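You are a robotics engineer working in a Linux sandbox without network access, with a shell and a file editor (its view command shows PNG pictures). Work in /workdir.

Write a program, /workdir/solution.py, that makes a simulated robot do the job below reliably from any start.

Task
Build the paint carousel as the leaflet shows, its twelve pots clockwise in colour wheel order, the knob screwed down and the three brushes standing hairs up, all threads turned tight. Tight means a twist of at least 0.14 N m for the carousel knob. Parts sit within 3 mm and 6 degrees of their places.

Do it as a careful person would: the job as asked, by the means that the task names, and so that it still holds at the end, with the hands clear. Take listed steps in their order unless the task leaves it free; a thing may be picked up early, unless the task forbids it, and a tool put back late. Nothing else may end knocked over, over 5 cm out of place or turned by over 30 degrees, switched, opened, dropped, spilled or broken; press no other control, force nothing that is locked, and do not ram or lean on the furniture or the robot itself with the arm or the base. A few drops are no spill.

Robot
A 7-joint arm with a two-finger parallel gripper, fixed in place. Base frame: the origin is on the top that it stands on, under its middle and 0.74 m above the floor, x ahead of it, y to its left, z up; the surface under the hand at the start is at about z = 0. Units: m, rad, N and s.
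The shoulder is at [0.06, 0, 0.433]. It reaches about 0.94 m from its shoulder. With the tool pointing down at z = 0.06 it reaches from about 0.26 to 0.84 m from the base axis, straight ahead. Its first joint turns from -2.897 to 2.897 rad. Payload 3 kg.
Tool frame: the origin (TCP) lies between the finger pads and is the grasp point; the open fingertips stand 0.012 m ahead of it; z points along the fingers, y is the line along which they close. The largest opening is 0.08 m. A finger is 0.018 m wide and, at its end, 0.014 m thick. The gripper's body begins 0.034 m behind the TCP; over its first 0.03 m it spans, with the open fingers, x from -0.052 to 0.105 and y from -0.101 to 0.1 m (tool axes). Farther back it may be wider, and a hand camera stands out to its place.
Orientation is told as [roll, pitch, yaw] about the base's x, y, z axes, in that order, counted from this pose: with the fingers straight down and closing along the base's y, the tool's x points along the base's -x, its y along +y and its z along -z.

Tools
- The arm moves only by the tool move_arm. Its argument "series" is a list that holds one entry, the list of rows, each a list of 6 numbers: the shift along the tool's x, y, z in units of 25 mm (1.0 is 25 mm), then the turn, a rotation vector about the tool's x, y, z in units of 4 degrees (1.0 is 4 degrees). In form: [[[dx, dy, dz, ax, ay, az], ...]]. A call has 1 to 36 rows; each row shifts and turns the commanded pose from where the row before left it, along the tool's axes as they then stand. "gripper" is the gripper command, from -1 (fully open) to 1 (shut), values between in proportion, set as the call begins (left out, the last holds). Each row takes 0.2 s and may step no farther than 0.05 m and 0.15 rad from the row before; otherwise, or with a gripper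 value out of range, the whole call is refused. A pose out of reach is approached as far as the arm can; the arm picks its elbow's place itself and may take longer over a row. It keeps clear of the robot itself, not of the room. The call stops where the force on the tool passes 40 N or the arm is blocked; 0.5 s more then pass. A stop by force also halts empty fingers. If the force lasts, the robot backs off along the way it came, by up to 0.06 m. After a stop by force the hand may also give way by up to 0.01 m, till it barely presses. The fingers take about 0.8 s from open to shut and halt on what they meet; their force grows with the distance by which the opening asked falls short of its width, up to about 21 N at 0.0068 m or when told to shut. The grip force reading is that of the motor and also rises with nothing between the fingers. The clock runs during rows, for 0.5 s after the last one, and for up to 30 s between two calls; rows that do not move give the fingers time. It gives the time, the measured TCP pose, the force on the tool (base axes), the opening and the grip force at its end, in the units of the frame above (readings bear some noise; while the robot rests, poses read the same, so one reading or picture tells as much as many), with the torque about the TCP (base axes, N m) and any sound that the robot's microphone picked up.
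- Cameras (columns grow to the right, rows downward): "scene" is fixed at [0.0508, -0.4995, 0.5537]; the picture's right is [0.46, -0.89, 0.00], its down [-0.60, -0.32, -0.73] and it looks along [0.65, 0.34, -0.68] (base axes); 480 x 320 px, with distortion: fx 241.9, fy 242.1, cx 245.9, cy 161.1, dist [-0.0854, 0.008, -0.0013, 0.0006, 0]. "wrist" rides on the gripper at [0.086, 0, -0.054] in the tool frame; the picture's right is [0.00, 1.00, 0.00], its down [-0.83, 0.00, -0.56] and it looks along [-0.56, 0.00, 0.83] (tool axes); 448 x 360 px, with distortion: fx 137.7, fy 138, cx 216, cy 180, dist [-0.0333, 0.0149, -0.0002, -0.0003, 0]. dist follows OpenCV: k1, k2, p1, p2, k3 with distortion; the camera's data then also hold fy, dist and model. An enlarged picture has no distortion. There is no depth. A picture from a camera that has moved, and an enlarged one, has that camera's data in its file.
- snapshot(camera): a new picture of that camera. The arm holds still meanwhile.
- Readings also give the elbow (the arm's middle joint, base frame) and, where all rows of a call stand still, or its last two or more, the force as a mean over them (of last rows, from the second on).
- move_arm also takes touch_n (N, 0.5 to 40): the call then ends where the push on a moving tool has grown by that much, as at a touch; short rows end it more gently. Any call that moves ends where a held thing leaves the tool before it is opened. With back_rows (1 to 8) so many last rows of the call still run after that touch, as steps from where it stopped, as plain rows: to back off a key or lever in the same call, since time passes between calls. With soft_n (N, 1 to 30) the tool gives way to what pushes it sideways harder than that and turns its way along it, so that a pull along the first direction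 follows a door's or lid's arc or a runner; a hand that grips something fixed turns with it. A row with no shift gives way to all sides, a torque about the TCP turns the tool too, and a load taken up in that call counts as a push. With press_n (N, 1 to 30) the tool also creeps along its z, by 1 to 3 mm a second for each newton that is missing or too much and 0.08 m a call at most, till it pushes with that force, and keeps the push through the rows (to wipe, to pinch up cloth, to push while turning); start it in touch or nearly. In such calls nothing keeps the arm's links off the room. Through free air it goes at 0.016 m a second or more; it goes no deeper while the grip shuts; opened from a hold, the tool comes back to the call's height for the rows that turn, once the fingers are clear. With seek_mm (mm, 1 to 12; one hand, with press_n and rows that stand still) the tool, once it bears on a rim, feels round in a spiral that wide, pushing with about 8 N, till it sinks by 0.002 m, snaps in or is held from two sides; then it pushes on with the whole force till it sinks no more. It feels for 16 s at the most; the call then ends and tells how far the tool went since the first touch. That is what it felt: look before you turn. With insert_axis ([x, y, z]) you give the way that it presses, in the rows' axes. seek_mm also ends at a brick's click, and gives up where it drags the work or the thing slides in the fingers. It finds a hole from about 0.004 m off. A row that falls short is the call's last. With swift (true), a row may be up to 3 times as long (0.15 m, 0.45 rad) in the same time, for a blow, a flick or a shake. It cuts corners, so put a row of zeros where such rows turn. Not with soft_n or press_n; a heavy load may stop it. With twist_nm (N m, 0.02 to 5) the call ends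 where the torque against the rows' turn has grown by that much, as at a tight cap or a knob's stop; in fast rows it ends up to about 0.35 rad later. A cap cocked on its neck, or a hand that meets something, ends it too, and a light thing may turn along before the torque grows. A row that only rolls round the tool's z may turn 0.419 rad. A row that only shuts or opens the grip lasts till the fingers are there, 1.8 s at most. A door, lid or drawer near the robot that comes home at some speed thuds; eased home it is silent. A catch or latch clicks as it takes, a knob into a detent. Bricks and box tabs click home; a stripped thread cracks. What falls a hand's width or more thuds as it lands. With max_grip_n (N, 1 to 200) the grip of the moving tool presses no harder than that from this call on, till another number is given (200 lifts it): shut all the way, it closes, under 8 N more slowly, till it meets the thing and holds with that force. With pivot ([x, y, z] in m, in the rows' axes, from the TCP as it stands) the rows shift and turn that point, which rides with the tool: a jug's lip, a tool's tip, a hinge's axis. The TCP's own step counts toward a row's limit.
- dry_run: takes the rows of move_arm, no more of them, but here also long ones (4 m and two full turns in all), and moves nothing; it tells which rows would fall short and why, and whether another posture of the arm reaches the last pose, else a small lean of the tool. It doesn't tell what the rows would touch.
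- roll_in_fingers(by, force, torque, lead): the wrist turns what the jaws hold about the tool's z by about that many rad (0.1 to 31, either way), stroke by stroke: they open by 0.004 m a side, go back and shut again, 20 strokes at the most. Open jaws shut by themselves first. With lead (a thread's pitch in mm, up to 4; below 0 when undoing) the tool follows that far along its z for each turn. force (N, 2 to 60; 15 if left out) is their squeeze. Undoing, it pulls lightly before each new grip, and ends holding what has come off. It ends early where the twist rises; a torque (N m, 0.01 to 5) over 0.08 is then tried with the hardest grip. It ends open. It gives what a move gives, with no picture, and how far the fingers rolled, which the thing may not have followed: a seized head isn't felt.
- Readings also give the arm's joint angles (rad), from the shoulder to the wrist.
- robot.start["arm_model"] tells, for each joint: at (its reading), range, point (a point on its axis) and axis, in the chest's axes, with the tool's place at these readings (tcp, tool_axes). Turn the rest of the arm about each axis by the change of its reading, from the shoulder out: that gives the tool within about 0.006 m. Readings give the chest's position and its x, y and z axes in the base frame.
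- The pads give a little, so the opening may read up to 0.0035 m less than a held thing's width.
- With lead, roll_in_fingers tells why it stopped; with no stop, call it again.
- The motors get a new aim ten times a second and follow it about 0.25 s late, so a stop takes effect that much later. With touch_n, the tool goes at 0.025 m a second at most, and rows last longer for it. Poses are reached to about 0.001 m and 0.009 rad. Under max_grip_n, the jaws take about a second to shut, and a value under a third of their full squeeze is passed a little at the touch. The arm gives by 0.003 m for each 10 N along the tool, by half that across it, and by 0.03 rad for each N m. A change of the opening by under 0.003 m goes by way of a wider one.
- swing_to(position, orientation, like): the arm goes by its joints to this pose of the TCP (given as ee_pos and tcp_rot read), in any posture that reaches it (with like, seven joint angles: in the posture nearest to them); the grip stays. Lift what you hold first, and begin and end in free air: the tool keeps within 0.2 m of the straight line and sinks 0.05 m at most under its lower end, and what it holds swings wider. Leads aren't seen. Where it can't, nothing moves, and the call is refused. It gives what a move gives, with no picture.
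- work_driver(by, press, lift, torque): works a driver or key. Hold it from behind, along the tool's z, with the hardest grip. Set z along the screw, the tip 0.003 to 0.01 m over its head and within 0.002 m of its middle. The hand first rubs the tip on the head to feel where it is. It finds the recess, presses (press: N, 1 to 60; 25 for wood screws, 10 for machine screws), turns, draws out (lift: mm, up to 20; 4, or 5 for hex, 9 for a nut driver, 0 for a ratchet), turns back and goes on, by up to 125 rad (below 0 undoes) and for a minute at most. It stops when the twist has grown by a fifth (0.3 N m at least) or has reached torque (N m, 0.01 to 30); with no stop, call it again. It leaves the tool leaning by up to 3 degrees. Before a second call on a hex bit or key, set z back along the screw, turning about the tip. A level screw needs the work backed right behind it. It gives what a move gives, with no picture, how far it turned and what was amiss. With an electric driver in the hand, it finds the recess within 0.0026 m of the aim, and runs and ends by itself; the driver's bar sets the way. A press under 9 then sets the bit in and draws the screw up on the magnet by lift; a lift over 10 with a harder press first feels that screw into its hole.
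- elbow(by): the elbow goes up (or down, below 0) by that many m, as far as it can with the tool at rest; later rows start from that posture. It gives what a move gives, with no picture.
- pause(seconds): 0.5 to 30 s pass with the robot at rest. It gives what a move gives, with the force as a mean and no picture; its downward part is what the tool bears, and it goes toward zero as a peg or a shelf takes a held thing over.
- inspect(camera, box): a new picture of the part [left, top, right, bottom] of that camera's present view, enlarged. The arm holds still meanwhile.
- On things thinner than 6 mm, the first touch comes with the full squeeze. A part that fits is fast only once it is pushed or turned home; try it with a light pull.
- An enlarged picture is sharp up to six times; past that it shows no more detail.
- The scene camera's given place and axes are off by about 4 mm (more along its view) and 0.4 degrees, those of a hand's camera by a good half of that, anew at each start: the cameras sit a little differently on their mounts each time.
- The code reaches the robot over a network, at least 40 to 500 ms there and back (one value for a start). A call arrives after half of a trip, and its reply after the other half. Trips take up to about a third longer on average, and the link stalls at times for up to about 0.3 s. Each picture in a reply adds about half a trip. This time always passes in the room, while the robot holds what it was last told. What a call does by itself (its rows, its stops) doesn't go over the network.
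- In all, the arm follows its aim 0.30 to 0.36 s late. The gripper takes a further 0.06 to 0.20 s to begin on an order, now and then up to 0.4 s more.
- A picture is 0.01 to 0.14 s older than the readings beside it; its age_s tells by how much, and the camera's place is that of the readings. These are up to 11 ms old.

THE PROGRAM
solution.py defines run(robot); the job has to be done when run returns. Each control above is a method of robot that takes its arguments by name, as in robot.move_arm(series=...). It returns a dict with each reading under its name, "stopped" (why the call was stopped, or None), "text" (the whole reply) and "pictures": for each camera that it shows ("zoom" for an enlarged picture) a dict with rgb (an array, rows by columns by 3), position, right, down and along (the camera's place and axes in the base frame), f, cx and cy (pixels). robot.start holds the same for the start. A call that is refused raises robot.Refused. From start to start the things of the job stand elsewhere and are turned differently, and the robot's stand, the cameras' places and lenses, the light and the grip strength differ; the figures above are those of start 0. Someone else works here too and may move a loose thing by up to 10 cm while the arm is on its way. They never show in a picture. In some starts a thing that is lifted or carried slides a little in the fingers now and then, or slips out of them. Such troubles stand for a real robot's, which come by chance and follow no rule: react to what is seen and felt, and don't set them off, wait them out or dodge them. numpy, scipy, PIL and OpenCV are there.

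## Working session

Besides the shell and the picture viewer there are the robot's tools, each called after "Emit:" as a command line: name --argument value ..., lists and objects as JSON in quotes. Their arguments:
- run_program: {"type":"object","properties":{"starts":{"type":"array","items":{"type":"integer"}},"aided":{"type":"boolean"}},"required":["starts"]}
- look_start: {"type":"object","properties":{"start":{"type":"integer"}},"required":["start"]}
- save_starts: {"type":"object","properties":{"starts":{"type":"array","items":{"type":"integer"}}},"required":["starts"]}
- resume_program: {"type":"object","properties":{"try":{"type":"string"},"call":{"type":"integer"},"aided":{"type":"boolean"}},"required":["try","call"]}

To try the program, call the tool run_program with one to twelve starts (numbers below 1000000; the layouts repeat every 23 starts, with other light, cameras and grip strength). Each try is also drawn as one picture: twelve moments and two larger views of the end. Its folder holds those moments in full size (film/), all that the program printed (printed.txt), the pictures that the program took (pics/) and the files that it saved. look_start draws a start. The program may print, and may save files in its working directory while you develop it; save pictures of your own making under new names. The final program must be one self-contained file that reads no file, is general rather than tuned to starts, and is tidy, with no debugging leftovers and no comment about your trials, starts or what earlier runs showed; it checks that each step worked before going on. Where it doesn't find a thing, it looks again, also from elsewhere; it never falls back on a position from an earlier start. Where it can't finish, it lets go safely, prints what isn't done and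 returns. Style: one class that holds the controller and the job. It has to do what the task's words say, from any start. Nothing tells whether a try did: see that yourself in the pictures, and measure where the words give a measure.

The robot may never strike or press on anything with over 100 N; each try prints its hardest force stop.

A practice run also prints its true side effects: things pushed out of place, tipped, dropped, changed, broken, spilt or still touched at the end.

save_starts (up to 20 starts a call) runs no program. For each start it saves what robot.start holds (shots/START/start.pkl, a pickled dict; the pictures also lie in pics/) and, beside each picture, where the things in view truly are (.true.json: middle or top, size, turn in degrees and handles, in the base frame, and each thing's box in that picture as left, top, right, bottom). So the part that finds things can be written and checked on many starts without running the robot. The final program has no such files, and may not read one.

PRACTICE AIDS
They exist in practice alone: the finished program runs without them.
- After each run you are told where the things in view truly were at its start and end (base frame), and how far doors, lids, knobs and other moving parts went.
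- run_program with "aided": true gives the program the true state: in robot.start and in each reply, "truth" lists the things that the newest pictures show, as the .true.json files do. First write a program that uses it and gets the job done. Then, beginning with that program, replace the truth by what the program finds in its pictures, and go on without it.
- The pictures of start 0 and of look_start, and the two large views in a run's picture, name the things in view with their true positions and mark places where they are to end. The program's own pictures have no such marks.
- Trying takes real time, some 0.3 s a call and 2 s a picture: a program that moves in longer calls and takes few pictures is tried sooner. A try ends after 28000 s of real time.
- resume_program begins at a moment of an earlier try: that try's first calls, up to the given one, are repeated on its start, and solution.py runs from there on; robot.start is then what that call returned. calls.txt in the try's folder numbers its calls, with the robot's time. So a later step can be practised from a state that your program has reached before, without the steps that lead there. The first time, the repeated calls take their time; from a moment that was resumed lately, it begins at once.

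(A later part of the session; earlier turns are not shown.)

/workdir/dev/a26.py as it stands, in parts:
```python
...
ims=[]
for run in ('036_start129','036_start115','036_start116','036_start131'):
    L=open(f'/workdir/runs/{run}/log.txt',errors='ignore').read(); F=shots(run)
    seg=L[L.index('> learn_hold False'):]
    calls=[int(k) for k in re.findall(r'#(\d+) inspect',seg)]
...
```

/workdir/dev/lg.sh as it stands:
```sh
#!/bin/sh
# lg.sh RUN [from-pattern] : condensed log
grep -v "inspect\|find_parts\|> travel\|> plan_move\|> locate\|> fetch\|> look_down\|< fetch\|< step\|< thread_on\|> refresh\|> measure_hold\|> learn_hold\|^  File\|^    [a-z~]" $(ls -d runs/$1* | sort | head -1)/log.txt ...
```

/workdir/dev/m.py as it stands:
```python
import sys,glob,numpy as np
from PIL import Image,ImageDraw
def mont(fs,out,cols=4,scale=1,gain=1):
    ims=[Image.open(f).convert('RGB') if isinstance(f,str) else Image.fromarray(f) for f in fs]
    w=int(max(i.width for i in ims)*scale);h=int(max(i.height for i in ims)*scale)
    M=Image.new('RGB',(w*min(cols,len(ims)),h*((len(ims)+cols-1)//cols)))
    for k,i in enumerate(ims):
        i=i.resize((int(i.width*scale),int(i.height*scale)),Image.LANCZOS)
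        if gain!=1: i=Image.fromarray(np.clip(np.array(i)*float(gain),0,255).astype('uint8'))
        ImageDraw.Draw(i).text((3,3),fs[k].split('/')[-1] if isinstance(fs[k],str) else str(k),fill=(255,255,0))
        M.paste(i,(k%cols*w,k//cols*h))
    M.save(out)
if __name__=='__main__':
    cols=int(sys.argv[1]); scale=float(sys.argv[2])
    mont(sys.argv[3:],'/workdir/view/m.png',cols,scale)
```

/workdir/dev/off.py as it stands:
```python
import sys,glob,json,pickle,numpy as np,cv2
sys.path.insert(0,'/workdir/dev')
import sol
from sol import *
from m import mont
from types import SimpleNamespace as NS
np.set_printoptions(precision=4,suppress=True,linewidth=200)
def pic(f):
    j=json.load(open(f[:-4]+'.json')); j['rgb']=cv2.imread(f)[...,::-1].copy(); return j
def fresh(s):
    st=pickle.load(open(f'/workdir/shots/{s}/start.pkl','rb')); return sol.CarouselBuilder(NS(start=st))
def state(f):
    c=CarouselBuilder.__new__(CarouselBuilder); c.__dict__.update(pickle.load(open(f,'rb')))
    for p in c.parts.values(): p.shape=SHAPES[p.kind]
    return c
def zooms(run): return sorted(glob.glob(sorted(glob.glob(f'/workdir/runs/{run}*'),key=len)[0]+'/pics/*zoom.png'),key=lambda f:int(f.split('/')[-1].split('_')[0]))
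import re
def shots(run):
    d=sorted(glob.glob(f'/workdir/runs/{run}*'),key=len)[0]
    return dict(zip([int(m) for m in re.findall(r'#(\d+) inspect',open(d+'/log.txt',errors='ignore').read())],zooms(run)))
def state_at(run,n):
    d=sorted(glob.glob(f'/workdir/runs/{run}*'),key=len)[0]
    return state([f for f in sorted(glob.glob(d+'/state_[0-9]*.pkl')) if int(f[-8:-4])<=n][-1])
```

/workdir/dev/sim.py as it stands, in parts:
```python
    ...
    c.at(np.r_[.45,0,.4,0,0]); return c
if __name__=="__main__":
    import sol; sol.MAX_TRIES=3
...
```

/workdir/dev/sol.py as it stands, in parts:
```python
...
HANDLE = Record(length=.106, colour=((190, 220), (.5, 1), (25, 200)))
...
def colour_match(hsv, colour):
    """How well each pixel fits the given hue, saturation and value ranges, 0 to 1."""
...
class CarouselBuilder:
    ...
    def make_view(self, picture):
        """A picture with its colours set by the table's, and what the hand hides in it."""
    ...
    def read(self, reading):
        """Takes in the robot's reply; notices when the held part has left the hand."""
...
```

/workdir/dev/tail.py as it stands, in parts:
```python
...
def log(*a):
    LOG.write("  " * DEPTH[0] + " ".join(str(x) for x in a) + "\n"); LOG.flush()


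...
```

View /workdir/view/m.png

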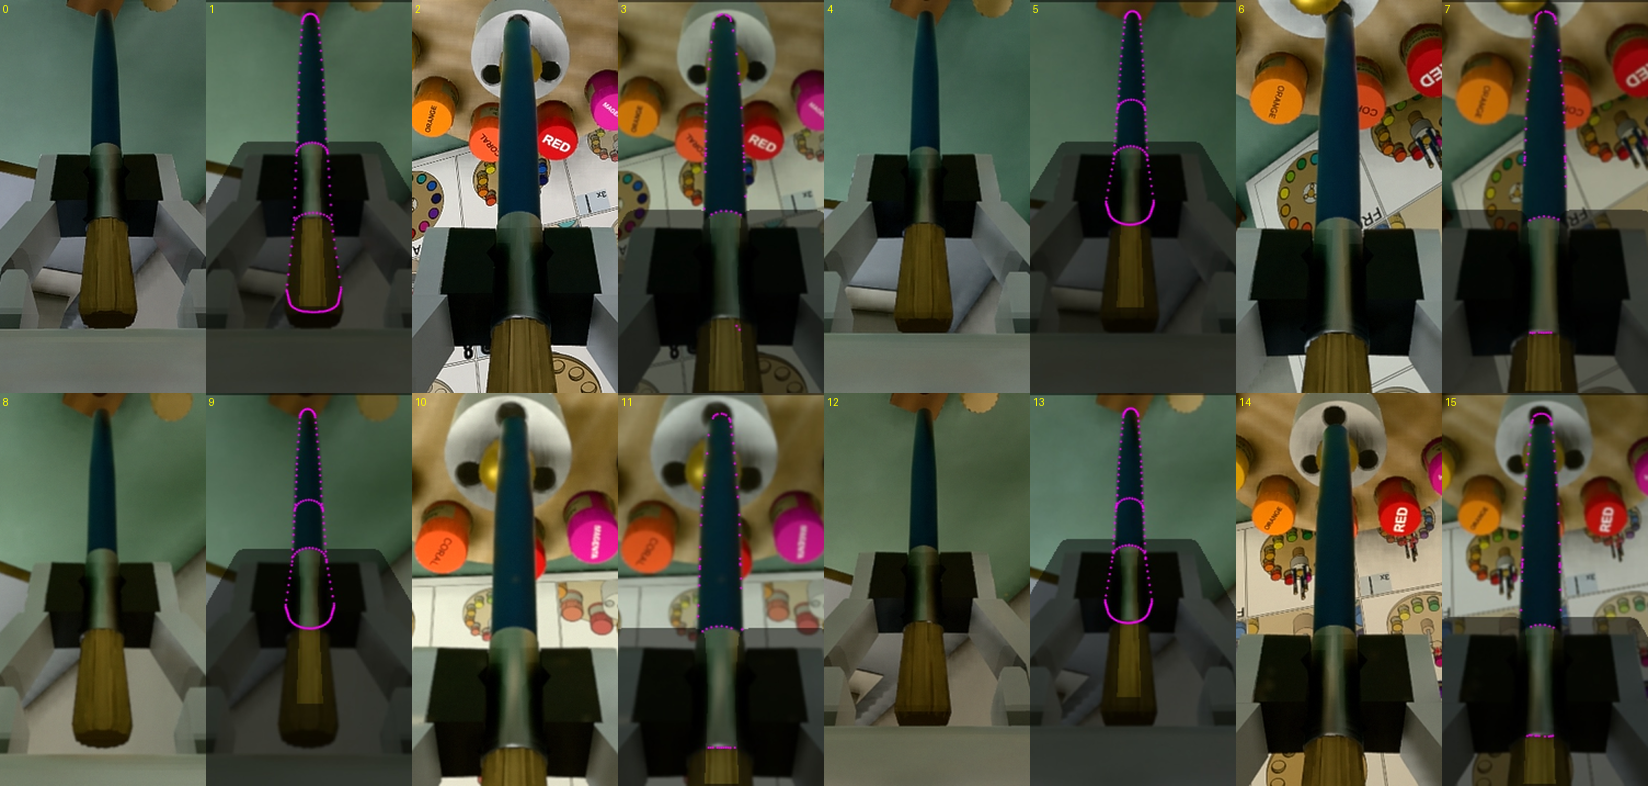

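```bash
cd /workdir/dev; cat > a27.py <<'E'
from off import *
def heldviews(run):
    L=open(f'/workdir/runs/{run}/log.txt',errors='ignore').read().split('\n'); out=[]; held=False; k=0
    for i,l in enumerate(L):
        if '> take brush' in l: held=True
        if '> learn_hold' in l and held: k+=1
        if '> step' in l: held=False
        if held and ('> learn_hold' in l or '> measure_hold' in l):
            m=re.search(r'#(\d+) inspect',L[i+1])
            if m: out.append((k,int(m.group(1))))
    return out
if __name__=='__main__':
  ims=[];ms=[]
  for run in ('036_start129','036_start115','036_start116','036_start131','036_start122','036_start127','036_start132','036_start134'):
    F=shots(run); H=heldviews(run); c=state_at(run,H[0][1]); c.opening=.0104
    for k,n in (H[0],H[1],H[len(H)//2],H[-1]):
        v=c.make_view(pic(F[n])); hsv=cv2.cvtColor(v.rgb,cv2.COLOR_RGB2HSV); m=colour_match(hsv,HANDLE.colour)
        print(run,n,hsv[30,224].round(2),hsv[100,224].round(2),end=' | ')
        ims.append(np.vstack([np.uint8(np.clip(v.rgb,0,255))[:240,175:275],np.uint8(255*m)[:240,175:275,None].repeat(3,2)]))
    print()
  mont(ims,'/workdir/view/m.png',16,1.)
E
python a27.py
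```

```text
036_start129 623 [182.44   0.76  28.81] [192.41   0.92  34.29] | 036_start129 627 [174.42   0.71  43.64] [191.58   0.92  40.47] | 036_start129 737 [47.56  0.59 84.92] [191.25   0.82  26.76] | 036_start129 845 [197.16   0.55  24.89] [194.41   0.86  22.7 ] | 
036_start115 587 [190.53   0.83  22.87] [195.34   0.93  30.35] | 036_start115 591 [190.36   0.69  34.46] [193.37   0.89  37.42] | 036_start115 745 [200.02   0.9   79.04] [201.76   0.73  83.38] | 036_start115 959 [ 83.85   0.23 140.81] [ 43.84   0.5  118.9 ] | 
036_start116 668 [158.86   0.62  15.55] [191.9    0.92  28.71] | 036_start116 672 [158.98   0.6   45.8 ] [193.44   0.9   42.54] | 036_start116 798 [115.44   0.38  49.13] [196.23   0.89  42.24] | 036_start116 974 [195.56   0.56  24.3 ] [196.88   0.86  30.13] | 
036_start131 706 [125.37   0.42  14.91] [196.78   0.89  29.83] | 036_start131 710 [176.8    0.74  39.36] [195.45   0.92  39.29] | 036_start131 837 [199.6    0.56  74.26] [202.21   0.85  75.17] | 036_start131 1042 [50.91  0.72  6.99] [196.75   0.75  15.7 ] | 
036_start122 794 [185.65   0.79  36.97] [193.16   0.9   40.02] | 036_start122 798 [191.63   0.8   33.45] [196.2    0.92  37.11] | 036_start122 849 [191.48   0.4   39.98] [212.61   0.84  35.99] | 036_start122 936 [192.61   0.25  37.16] [212.26   0.83  39.83] | 
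036_start127 633 [182.16   0.63  14.77] [193.87   0.88  27.17] | 036_start127 637 [176.65   0.49  35.  ] [195.62   0.89  38.13] | 036_start127 774 [206.77   0.1   49.85] [202.75   0.85  44.65] | 036_start127 883 [76.3   0.4  34.18] [198.34   0.84  44.  ] | 
036_start132 598 [185.67   0.62  21.89] [195.79   0.92  33.2 ] | 036_start132 602 [179.79   0.61  38.8 ] [194.51   0.91  38.28] | 036_start132 743 [197.97   0.77  19.19] [195.49   0.79  21.39] | 036_start132 942 [203.68   0.8   20.62] [193.26   0.74  18.67] | 
036_start134 757 [180.48   0.74  26.92] [188.62   0.9   28.75] | 036_start134 761 [181.73   0.55  36.93] [195.62   0.88  30.21] | 036_start134 850 [164.68   0.57  32.31] [187.3    0.88  30.05] | 036_start134 896 [ 95.59   0.08 114.32] [96.42  0.36 43.84] | 
```

View /workdir/view/m.png

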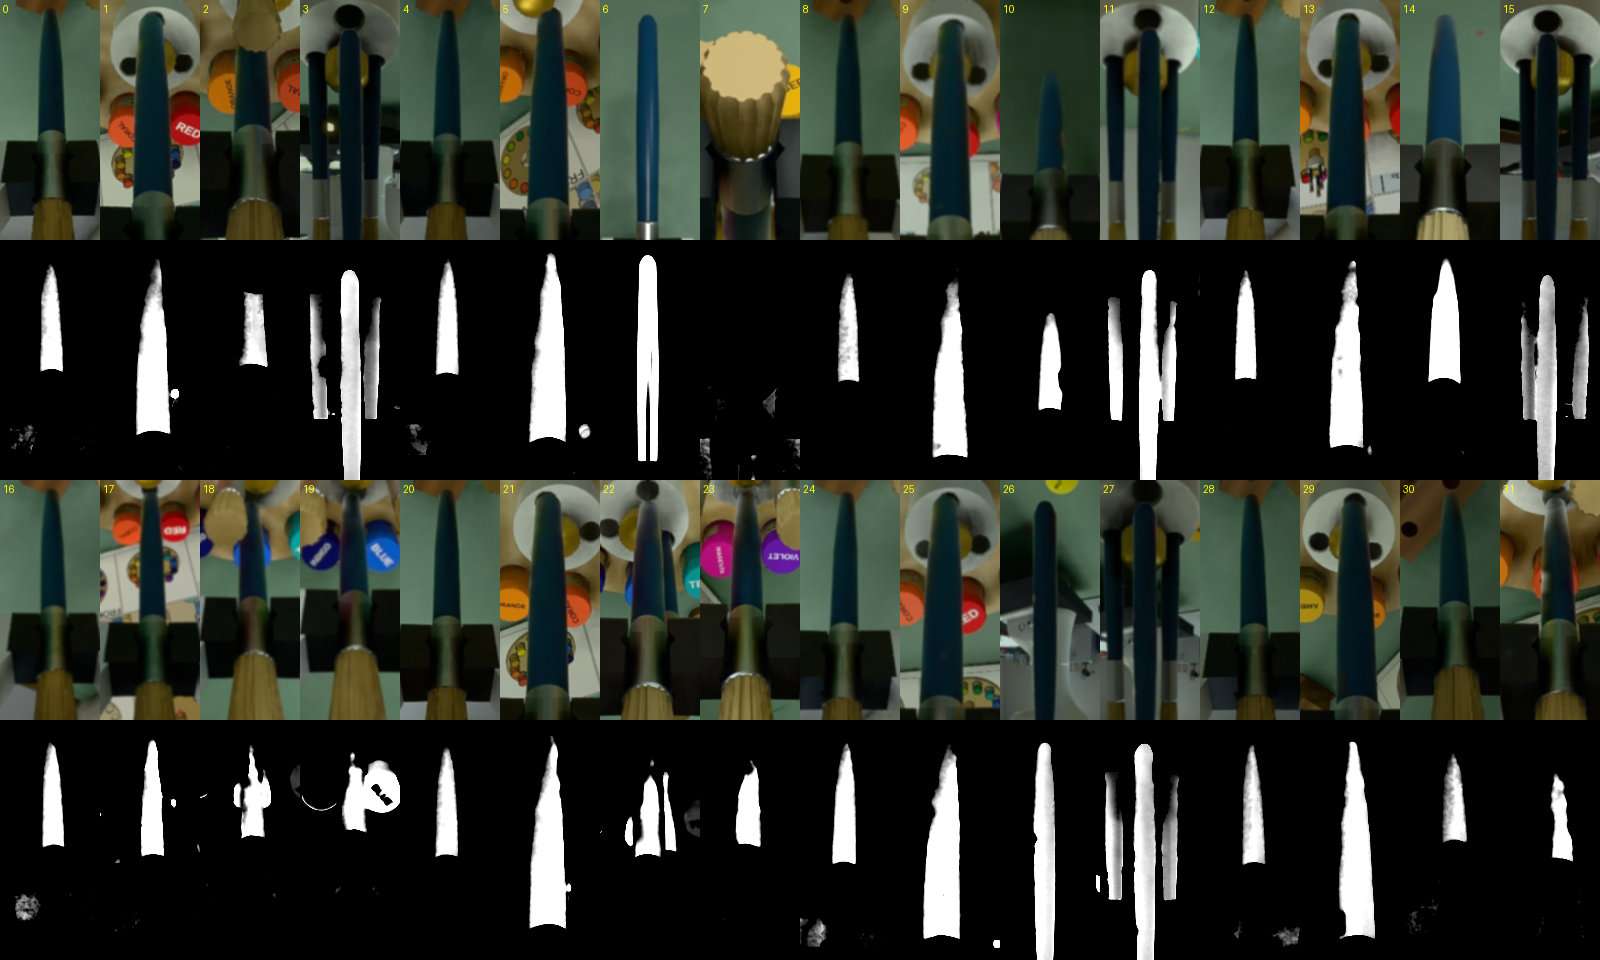

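```bash
cd /workdir; sh dev/lg.sh 036_start134 "" 170 | tail -32; cd dev; python m.py 3 .7 $(for s in 134 131 132; do ls ../runs/036_start$s/f*read_wheel.jpg | tail -1; done)
```

```text
< sits True  
> step lime lost
> find lime
> sits lime [0.3651 0.2758] 0.0310
#1043 t=1958 rows=6 {} [0.3031, 0.4684, 0.2863] F [-1.2, -0.1, 0.7] w 0.0259 0.1  
#1044 t=1962 rows=19 {} [0.3541, 0.2449, 0.2888] F [0.2, 0.4, -0.1] w 0.0259 0.0  
#1045 t=1964 rows=6 {} [0.3535, 0.2412, 0.182] F [-0.8, -0.7, -0.7] w 0.0259 0.0  
fit fit_part [-0.0003 -0.0006  0.     -0.     -0.      0.    ] support 0.83
< locate lime@[0.3647 0.2759] z0.0310 t0.00 f2.63 s0.83  TRUE@1046 {'centre': [0.365, 0.275, 0.054], 'yaw': -100.0, 'tilt': 0, 'foot_top_z': [0.031, 0.077]} 
< sits True  
> step blue lost
> find blue
> sits blue [0.2238 0.2815] 0.0310
#1047 t=1966 rows=5 {} [0.3529, 0.2432, 0.2615] F [0.2, -0.2, 1.0] w 0.0259 0.2  
#1048 t=1970 rows=15 {} [0.195, 0.2982, 0.2627] F [0.4, 0.7, 0.5] w 0.0259 0.0  
> swing [ 0.1954  0.2994  0.262  -0.2061  0.    ] [ 1.1456 -0.3311 -0.      2.9433  0.      0.5296  1.3516]
#1049 swing_to t=1972 rows=  [0.1955, 0.2994, 0.2621] F [-0.1, -0.9, 0.4] w 0.0259 0.0  
#1050 pause t=1973 rows= {seconds:0.5000} [0.1954, 0.2994, 0.2621] F [0.03, 0.14, -0.09] w 0.0259 0.0  
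< swing True  
#1051 t=1975 rows=5 {} [0.1905, 0.2892, 0.1802] F [0.0, -0.6, 0.1] w 0.0259 0.0  
fit fit_part [-0.0001 -0.0002  0.      0.      0.     -0.    ] support 0.80
< locate blue@[0.2256 0.2819] z0.0310 t0.00 f-1.17 s0.80  TRUE@1052 {'centre': [0.225, 0.281, 0.054], 'yaw': -135.0, 'tilt': 0, 'foot_top_z': [0.031, 0.077]} 
< sits True  
> read_wheel
#1053 t=1978 rows=6 {} [0.1887, 0.2882, 0.2908] F [-0.1, -0.4, -0.1] w 0.0259 0.0  
#1054 t=1980 rows=9 {} [0.3588, 0.3315, 0.2886] F [0.2, -0.1, 0.2] w 0.0259 0.1  
#1055 t=1982 rows=4 {} [0.3598, 0.3304, 0.2199] F [0.7, 0.4, -0.7] w 0.0259 0.0  
< read_wheel  p0 [0.2751 0.4466] centre [0.2973 0.3491] 
> let_go
#1057 t=1988 rows=24 {touch_n:10.0000} [0.3615, 0.3296, 0.3305] F [0.3, 0.9, 0.5] w 0.0259 0.0  
< build   cpu 58.8
cpu total 59
```

View /workdir/view/m.png

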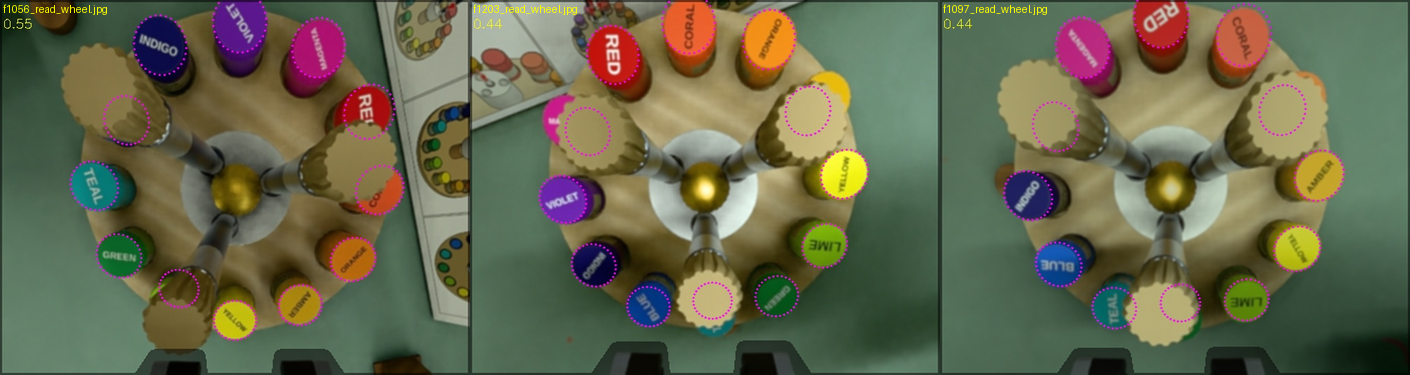

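```bash
cd /workdir; wc -l src/*.py; cat src/10_head.py src/20_geometry.py
```

```text
    95 src/10_head.py
   204 src/20_geometry.py
    31 src/25_class.py
   102 src/27_arm.py
   194 src/30_sight.py
   433 src/40_measure.py
   146 src/45_search.py
   316 src/50_move.py
   311 src/60_job.py
  1832 total
"""Builds the paint carousel from its loose parts, as its leaflet shows.

The wrist camera maps the table and measures each part; a small planner picks
the hand's turn and lean for each grip so that hand and arm stay clear of
everything else.  A pose is [x, y, z, yaw, lean]: the jaws always close along a
level line, and a positive lean lifts the camera's side of the hand.
"""
from types import SimpleNamespace as Record

import cv2
import numpy as np
from scipy.optimize import least_squares, linear_sum_assignment
from scipy.spatial.transform import Rotation

# ---------------------------------------------------------------- the parts

# Colours are ranges of hue, saturation and value, with the table scaled to TABLE_RGB.
WHEEL = {"red": ((-2, 5), (.45, 1), (100, 300)), "coral": ((13, 19), (.45, 1), (115, 340)),
         "orange": ((30, 38), (.5, 1), (120, 340)), "amber": ((45, 53), (.55, 1), (115, 320)),
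         "yellow": ((57, 71), (.5, 1), (125, 350)), "lime": ((79, 86), (.55, 1), (115, 320)),
         "green": ((131, 141), (.5, 1), (75, 210)), "teal": ((172, 181), (.5, 1), (85, 260)),
         "blue": ((211, 219), (.5, 1), (110, 320)), "indigo": ((226, 243), (.28, 1), (45, 160)),
         "violet": ((263, 274), (.38, 1), (90, 270)), "magenta": ((321, 330), (.45, 1), (105, 300))}
TABLE_RGB = np.float32([85, 112, 90])

UPRIGHT = (0, .25, -.25, .45, -.45, .12, -.12, .35, -.35, .58, .72, -.55, .85, 1.0)
LEANING = (.72, .85, .45, .25, 0, -.25, -.45)


def shape(*pieces, marks=(), bands=(), rest=0., printed=False, **more):
    """A part that is round about its axis, made of convex pieces, each a list of (radius, height).

    marks, bands: circles that show on its end faces and round its side; rest: its underside's height
    in store; printed: its top bears letters or holes; face: (radius, height) of the disc seen from
    above; grip: (radius, height) where the jaws take hold; free: the lift that takes it off what it
    stands on; leans: the hand's, best first.
    """
    solids = [(max(piece)[0], piece[0][1], piece[-1][1]) for piece in pieces]
    return Record(pieces=pieces, solids=solids, radius=max(solids)[0], height=solids[-1][2],
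                  marks=marks, bands=bands, rest=rest, printed=printed, **more)


SHAPES = {
    "foot": shape([(.075, 0), (.075, .014)], [(.045, .014), (.02, .022)], [(.005, .022), (.005, .147)],
                  marks=[(.003, .147), (.005, .134)], face=(.075, .012), colour=((175, 420), (0, .7), (0, 85))),
    "washer": shape([(.0258, 0), (.0258, .005)], marks=[(.0062, .005)], rest=.012,
                    face=(.026, .005), colour=((37, 54), (.4, 1), (90, 400)),
                    grip=(.026, .0065), free=.016, leans=LEANING),
    "turntable": shape([(.126, 0), (.126, .013)], [(.018, .013), (.018, .048)],
                       marks=[(.018, .048), (.0057, .048)],
                       face=(.126, .013), colour=((30, 56), (.25, .65), (85, 400)),
                       grip=(.018, .036), free=.006, leans=LEANING),
    "pot": shape([(.0138, 0), (.0164, .0023), (.0166, .0345)], [(.0171, .0345), (.0171, .0439), (.0161, .046)],
                 printed=True, face=(.017, .046), colour=None, grip=(.017, .038), free=.008, leans=UPRIGHT),
    "sleeve": shape([(.0119, 0), (.0119, .0195), (.0115, .02)],
                    face=(.012, .02), colour=((0, 360), (0, .6), (0, 60)),
                    grip=(.012, .016), free=.008, leans=LEANING),
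    "block": shape([(.02887, 0), (.02887, .04)], printed=True,
                   face=(.029, .04), colour=((0, 360), (0, .2), (140, 400)),
                   grip=(.029, .03), free=.008, leans=LEANING),
    "knob": shape([(.0072, 0), (.0072, .0044)],
                  [(.0119, .0044), (.0119, .015), (.0096, .0179), (.0047, .0202)], marks=[(.0072, 0)],
                  face=(.012, .015), colour=((38, 58), (.55, 1), (60, 400)),
                  grip=(.012, .0155), free=.008, leans=UPRIGHT),
    "brush": shape([(.0025, 0), (.0042, .0025), (.0048, .006), (.0053, .065), (.005, .106)],
                   [(.0052, .106), (.0052, .131)], [(.0051, .131), (.0063, .147), (.0055, .1495), (.004, .15)],
                   bands=[(.0052, .106), (.0052, .131)], rest=.005,
                   face=(.006, .15), colour=((28, 55), (.2, .65), (85, 400)),
                   grip=(.0052, .121), free=.04, leans=UPRIGHT),
}
HANDLE = Record(length=.106, colour=((190, 220), (.5, 1), (25, 200)))
RACK = Record(half=(.072, .026), top=.035, pitch=.048, colour=((8, 40), (.35, 1), (25, 135)))
PEG = Record(radius=.016, top=.019)
LEAFLET = Record(width=.424, run=.15, top=.268, depth=.19, thick=.006, prop=.12)
POST = Record(top=.147, shoulder=.134, lead_mm=1.25, tight=.14)
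POCKETS = Record(ring=.1, radius=.0174, rim=.04, floor=.031)
BRUSH_HOLES = Record(ring=.0195, radius=.0068, rim=.135, floor=.1)
# Height of each part's underside on the finished post.
SEATS = {"washer": .022, "turntable": .027, "sleeve": .075, "block": .095, "knob": .136}

# ---------------------------------------------------------------- the robot

TOOL_DOWN = np.diag([-1., 1., -1.])
CAMERA = np.array([.086, 0, -.054])
CAMERA_AXES = np.array([[0, 1, 0], [-.8267, 0, -.5625], [-.5625, 0, .8267]])
WAIST = np.array([.06, 0.])
STAND = Record(low=(-.195, -.128, .072), high=(.147, .217, .101))
STAND_COLUMNS = [(.06, 0, .09, .1, .55), (-.02, 0, .1, .1, .2), (-.16, .17, .04, .1, 1.2),
                 (0, .03, .11, 0, .1)]
# Balls that cover the forearm: back from the wrist, aside along its axis, radius.
FOREARM = [(0, -.015, .052), (0, .03, .054), (0, .08, .054), (.06, .09, .04), (.11, .08, .038),
           (.16, .05, .05), (.21, .01, .062), (.29, 0, .07)]
JAW_SPAN = .08
MIN_GAP = .003
MAX_TRIES = 12


# ---------------------------------------------------------------- geometry

def wrap(angle):
    return (angle + np.pi) % (2 * np.pi) - np.pi


def heading(angle):
    return np.stack([np.cos(angle), np.sin(angle)], -1)


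def bearing(xy):
    """Direction of a place as seen from the arm's first joint."""
    return np.arctan2(xy[..., 1] - WAIST[1], xy[..., 0] - WAIST[0])


def tool_axes(yaw, lean):
    """The tool's axes as columns; works on arrays too."""
    cy, sy, cl, sl = np.broadcast_arrays(np.cos(yaw), np.sin(yaw), np.cos(lean), np.sin(lean))
    rows = [[-cy * cl, -sy, -cy * sl], [-sy * cl, cy, -sy * sl], [sl, 0 * sl, -cl]]
    return np.stack([np.stack(row, -1) for row in rows], -2)


def circle(centre, radius, angles):
    return np.asarray(centre) + np.c_[radius * heading(angles), 0 * angles]


def turn_z(angle):
    return Rotation.from_rotvec([0, 0, angle]).as_matrix()


def stance(form, xy, z, tilt=0., facing=0.):
    """Turn and shift of a part with its middle over xy, its lowest point at z and its top tilted toward facing."""
    turn = Rotation.from_euler("yz", [tilt, facing]).as_matrix()
    lowest = min(height * np.cos(tilt) - radius * abs(np.sin(tilt))
                 for piece in form.pieces for radius, height in piece)
    return turn, np.r_[xy - turn[:2, 2] * form.height / 2, z - lowest]


def part_frame(part):
    return stance(part.shape, part.xy, part.z, part.tilt, part.facing)


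def skin(form):
    """Points on a part's surface, in its own frame."""
    return np.vstack([circle([0, 0, z], radius, np.linspace(0, 2 * np.pi, int(8 + 500 * radius), endpoint=False))
                      for radius, z0, z1 in form.solids for z in np.linspace(z0, z1, int(2 + 60 * (z1 - z0)))])


def grip_poses(form, hold, xy, z, yaws):
    """The hand's poses, one for each yaw, when it holds a part that is at this place.

    A hold has the TCP's offset in the part's frame, the hand's lean at which the part is upright,
    the tilt that the part has, or is to have, toward the hand's yaw, and how far the closing jaws
    are to sweep the part along their line.
    """
    turn, shift = stance(form, np.zeros(2), z, hold.tilt)
    ahead, aside, height = shift + turn @ hold.offset + [0, hold.sweep, 0]
    yaws = np.atleast_1d(yaws)
    return np.c_[xy + ahead * heading(yaws) + aside * heading(yaws + np.pi / 2),
                 height + 0 * yaws, yaws, hold.lean + hold.tilt + 0 * yaws]


def changed(record, **changes):
    return Record(**{**vars(record), **changes})


def box_skin(low, high, step=.012):
    """Points on the faces of a box."""
    grid = np.meshgrid(*[np.linspace(a, b, max(2, int(np.ceil((b - a) / step)) + 1))
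                         for a, b in zip(low, high)])
    points = np.stack(grid, -1).reshape(-1, 3)
    return points[(np.isclose(points, low) | np.isclose(points, high)).any(1)]


def box_planes(centre, angle, half, bottom, top):
    """An upright box as rows (normal, offset); inside, normal . p - offset < 0."""
    planes = [[0, 0, 1, top], [0, 0, -1, -bottom]]
    for k in range(4):
        normal = heading(angle + k * np.pi / 2)
        planes.append([*normal, 0, normal @ centre + half[k % 2]])
    return np.array(planes, float)


def leaflet_blocks(sheet):
    """The leaflet's leaning board, the prop behind it and the plate under it, as rows of planes."""
    slope = np.r_[-sheet.back * LEAFLET.top, LEAFLET.run] / np.hypot(LEAFLET.top, LEAFLET.run)
    face = np.r_[slope, slope[:2] @ sheet.middle]
    board, prop, plate = (
        box_planes(sheet.middle + sheet.back * LEAFLET.depth / 2, np.arctan2(*sheet.back[::-1]),
                   (LEAFLET.depth / 2, half), 0, top)
        for half, top in ((sheet.half, LEAFLET.top), (LEAFLET.prop, LEAFLET.top), (sheet.half, LEAFLET.thick)))
    return [np.vstack([board, face, -face + [0, 0, 0, LEAFLET.thick]]), np.vstack([prop, face]), plate]


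def finger_points(opening):
    one = np.array([[x, opening / 2 + y, z] for z, thick in ((.012, .014), (0, .016), (-.011, .018),
                                                            (-.022, .024), (-.034, .028))
                    for x in (-.0095, 0, .0095) for y in (0, thick)])
    return np.vstack([one, one * [1, -1, 1]])


def hand_points():
    """The skin of the hand without its fingers, in the tool frame."""
    body = box_skin((-.02, -.102, -.105), (.02, .102, -.034))
    body[:, 0] *= 1 + (-.034 - body[:, 2]) * 7.5
    camera = box_skin((-.0135,) * 3, (.0135,) * 3, .014) @ CAMERA_AXES + [.0925, 0, -.062]
    stalk = np.vstack([np.linspace([.033, y, -.084], [.078, y, -.063], 6) for y in (-.006, .006)])
    flange = [circle([0, 0, z], .046, np.arange(16) * np.pi / 8) for z in (-.103, -.125, -.15)]
    return np.vstack([body, camera, stalk, *flange,
                      box_skin((-.052, -.018, -.082), (-.03, .018, -.039)),
                      box_skin((-.032, -.092, -.142), (.032, -.04, -.1), .03),
                      box_skin((-.007, .04, -.127), (.007, .106, -.1), .03)])


HAND = hand_points()


# ---------------------------------------------------------------- pictures

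def colour_match(hsv, colour):
    """How well each pixel fits the given hue, saturation and value ranges, 0 to 1."""
    (h0, h1), (s0, s1), (v0, v1) = colour
    hue = np.abs((hsv[..., 0] - (h0 + h1) / 2 + 180) % 360 - 180) - (h1 - h0) / 2
    if s0 == 0:
        hue = np.minimum(hue, (hsv[..., 1] - .12) * 140)
    saturation = np.maximum(s0 - hsv[..., 1], hsv[..., 1] - s1)
    value = np.maximum(v0 - hsv[..., 2], hsv[..., 2] - v1)
    return (np.clip(1 - hue / 14, 0, 1) * np.clip(1 - saturation / .12, 0, 1)
            * np.clip(1 - value / 25, 0, 1)).astype(np.float32)


def is_table(rgb):
    red, green, blue = np.moveaxis(np.log(rgb), -1, 0)
    return (green - red > .14) & (2 * green - red - blue > .36) & (green > np.log(40))


def disc_response(match, radius, cell):
    """High where a disc of this radius matches and the ring around it does not."""
    reach = int(np.ceil((radius * 1.1 + .011) / cell))
    distance = np.hypot(*np.mgrid[-reach:reach + 1, -reach:reach + 1]) * cell
    inside = distance <= radius - .001
    ring = (distance >= radius * 1.1 + .002) & (distance <= radius * 1.1 + .011)
    return cv2.filter2D(match, -1, np.float32(inside / inside.sum() - ring / ring.sum()))


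def peaks(response, count, spacing):
    """The (column, row) of the highest separate peaks."""
    response, found = response.copy(), []
    for _ in range(count):
        found.append(cv2.minMaxLoc(response)[3])
        cv2.circle(response, found[-1], int(spacing), -1., -1)
    return found


def outline(form, eye):
    """Points and tangents of a part's edges as they show from eye, all in the part's own frame.

    The long sides of a slender part get few points, as they tell little about where it ends.
    """
    ahead = np.array([0, 0, form.height / 2]) - eye
    across = np.linalg.svd(ahead[None])[2][1:]

    def flat(points):
        return np.float32((points - eye) @ across.T / ((points - eye) @ ahead)[:, None])

    hulls, edges = [], []
    for piece in form.pieces:
        rings = np.vstack([circle([0, 0, z], radius, np.arange(96) * np.pi / 48) for radius, z in piece])
        hulls.append(rings[cv2.convexHull(flat(rings), returnPoints=False)[:, 0]])
    loops = [np.vstack([hull, hull[:1]]) for hull in hulls]
    sparse = min(1., 4 * form.radius / form.height)
    lengths = [np.r_[0, np.cumsum(np.linalg.norm(np.diff(flat(loop), axis=0), axis=1)
                                  * np.where(np.abs(np.diff(loop[:, 2])) > .01, sparse, 1))] for loop in loops]
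    spacing = max(length[-1] for length in lengths) / 96
    for loop, length, hull in zip(loops, lengths, hulls):
        stations = np.arange(spacing / 2, length[-1], spacing)
        points = np.stack([np.interp(stations, length, column) for column in loop.T], 1)
        tangents = np.diff(loop, axis=0)[np.searchsorted(length, stations) - 1]
        shown = np.ones(len(points), bool)
        for other in [flat(other) for other in hulls if other is not hull]:
            shown &= np.array([cv2.pointPolygonTest(other, point, False) < 0 for point in flat(points).tolist()], bool)
        edges.append((points[shown], tangents[shown] / np.linalg.norm(tangents[shown], axis=1, keepdims=True)))
    edges += [ring_outline([[0, 0, z]], radius) for radius, z in form.marks
              if (eye[2] - z) * np.sign(z - 1e-4) > .4 * np.linalg.norm(ahead)]
    for radius, z in form.bands:
        points, tangents = ring_outline([[0, 0, z]], radius)
        shown = points[:, :2] @ eye[:2] > .15 * radius * np.linalg.norm(ahead)
        edges.append((points[shown], tangents[shown]))
    return joined(*edges)


def ring_outline(centres, radius):
    """Points and tangents of level circles about these centres."""
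    angles = np.arange(32) * np.pi / 16
    return (np.vstack([circle(centre, radius, angles) for centre in centres]),
            np.tile(circle([0, 0, 0], 1, angles + np.pi / 2), (len(centres), 1)))


def joined(*outlines):
    return tuple(np.vstack(column) for column in zip(*outlines))
```

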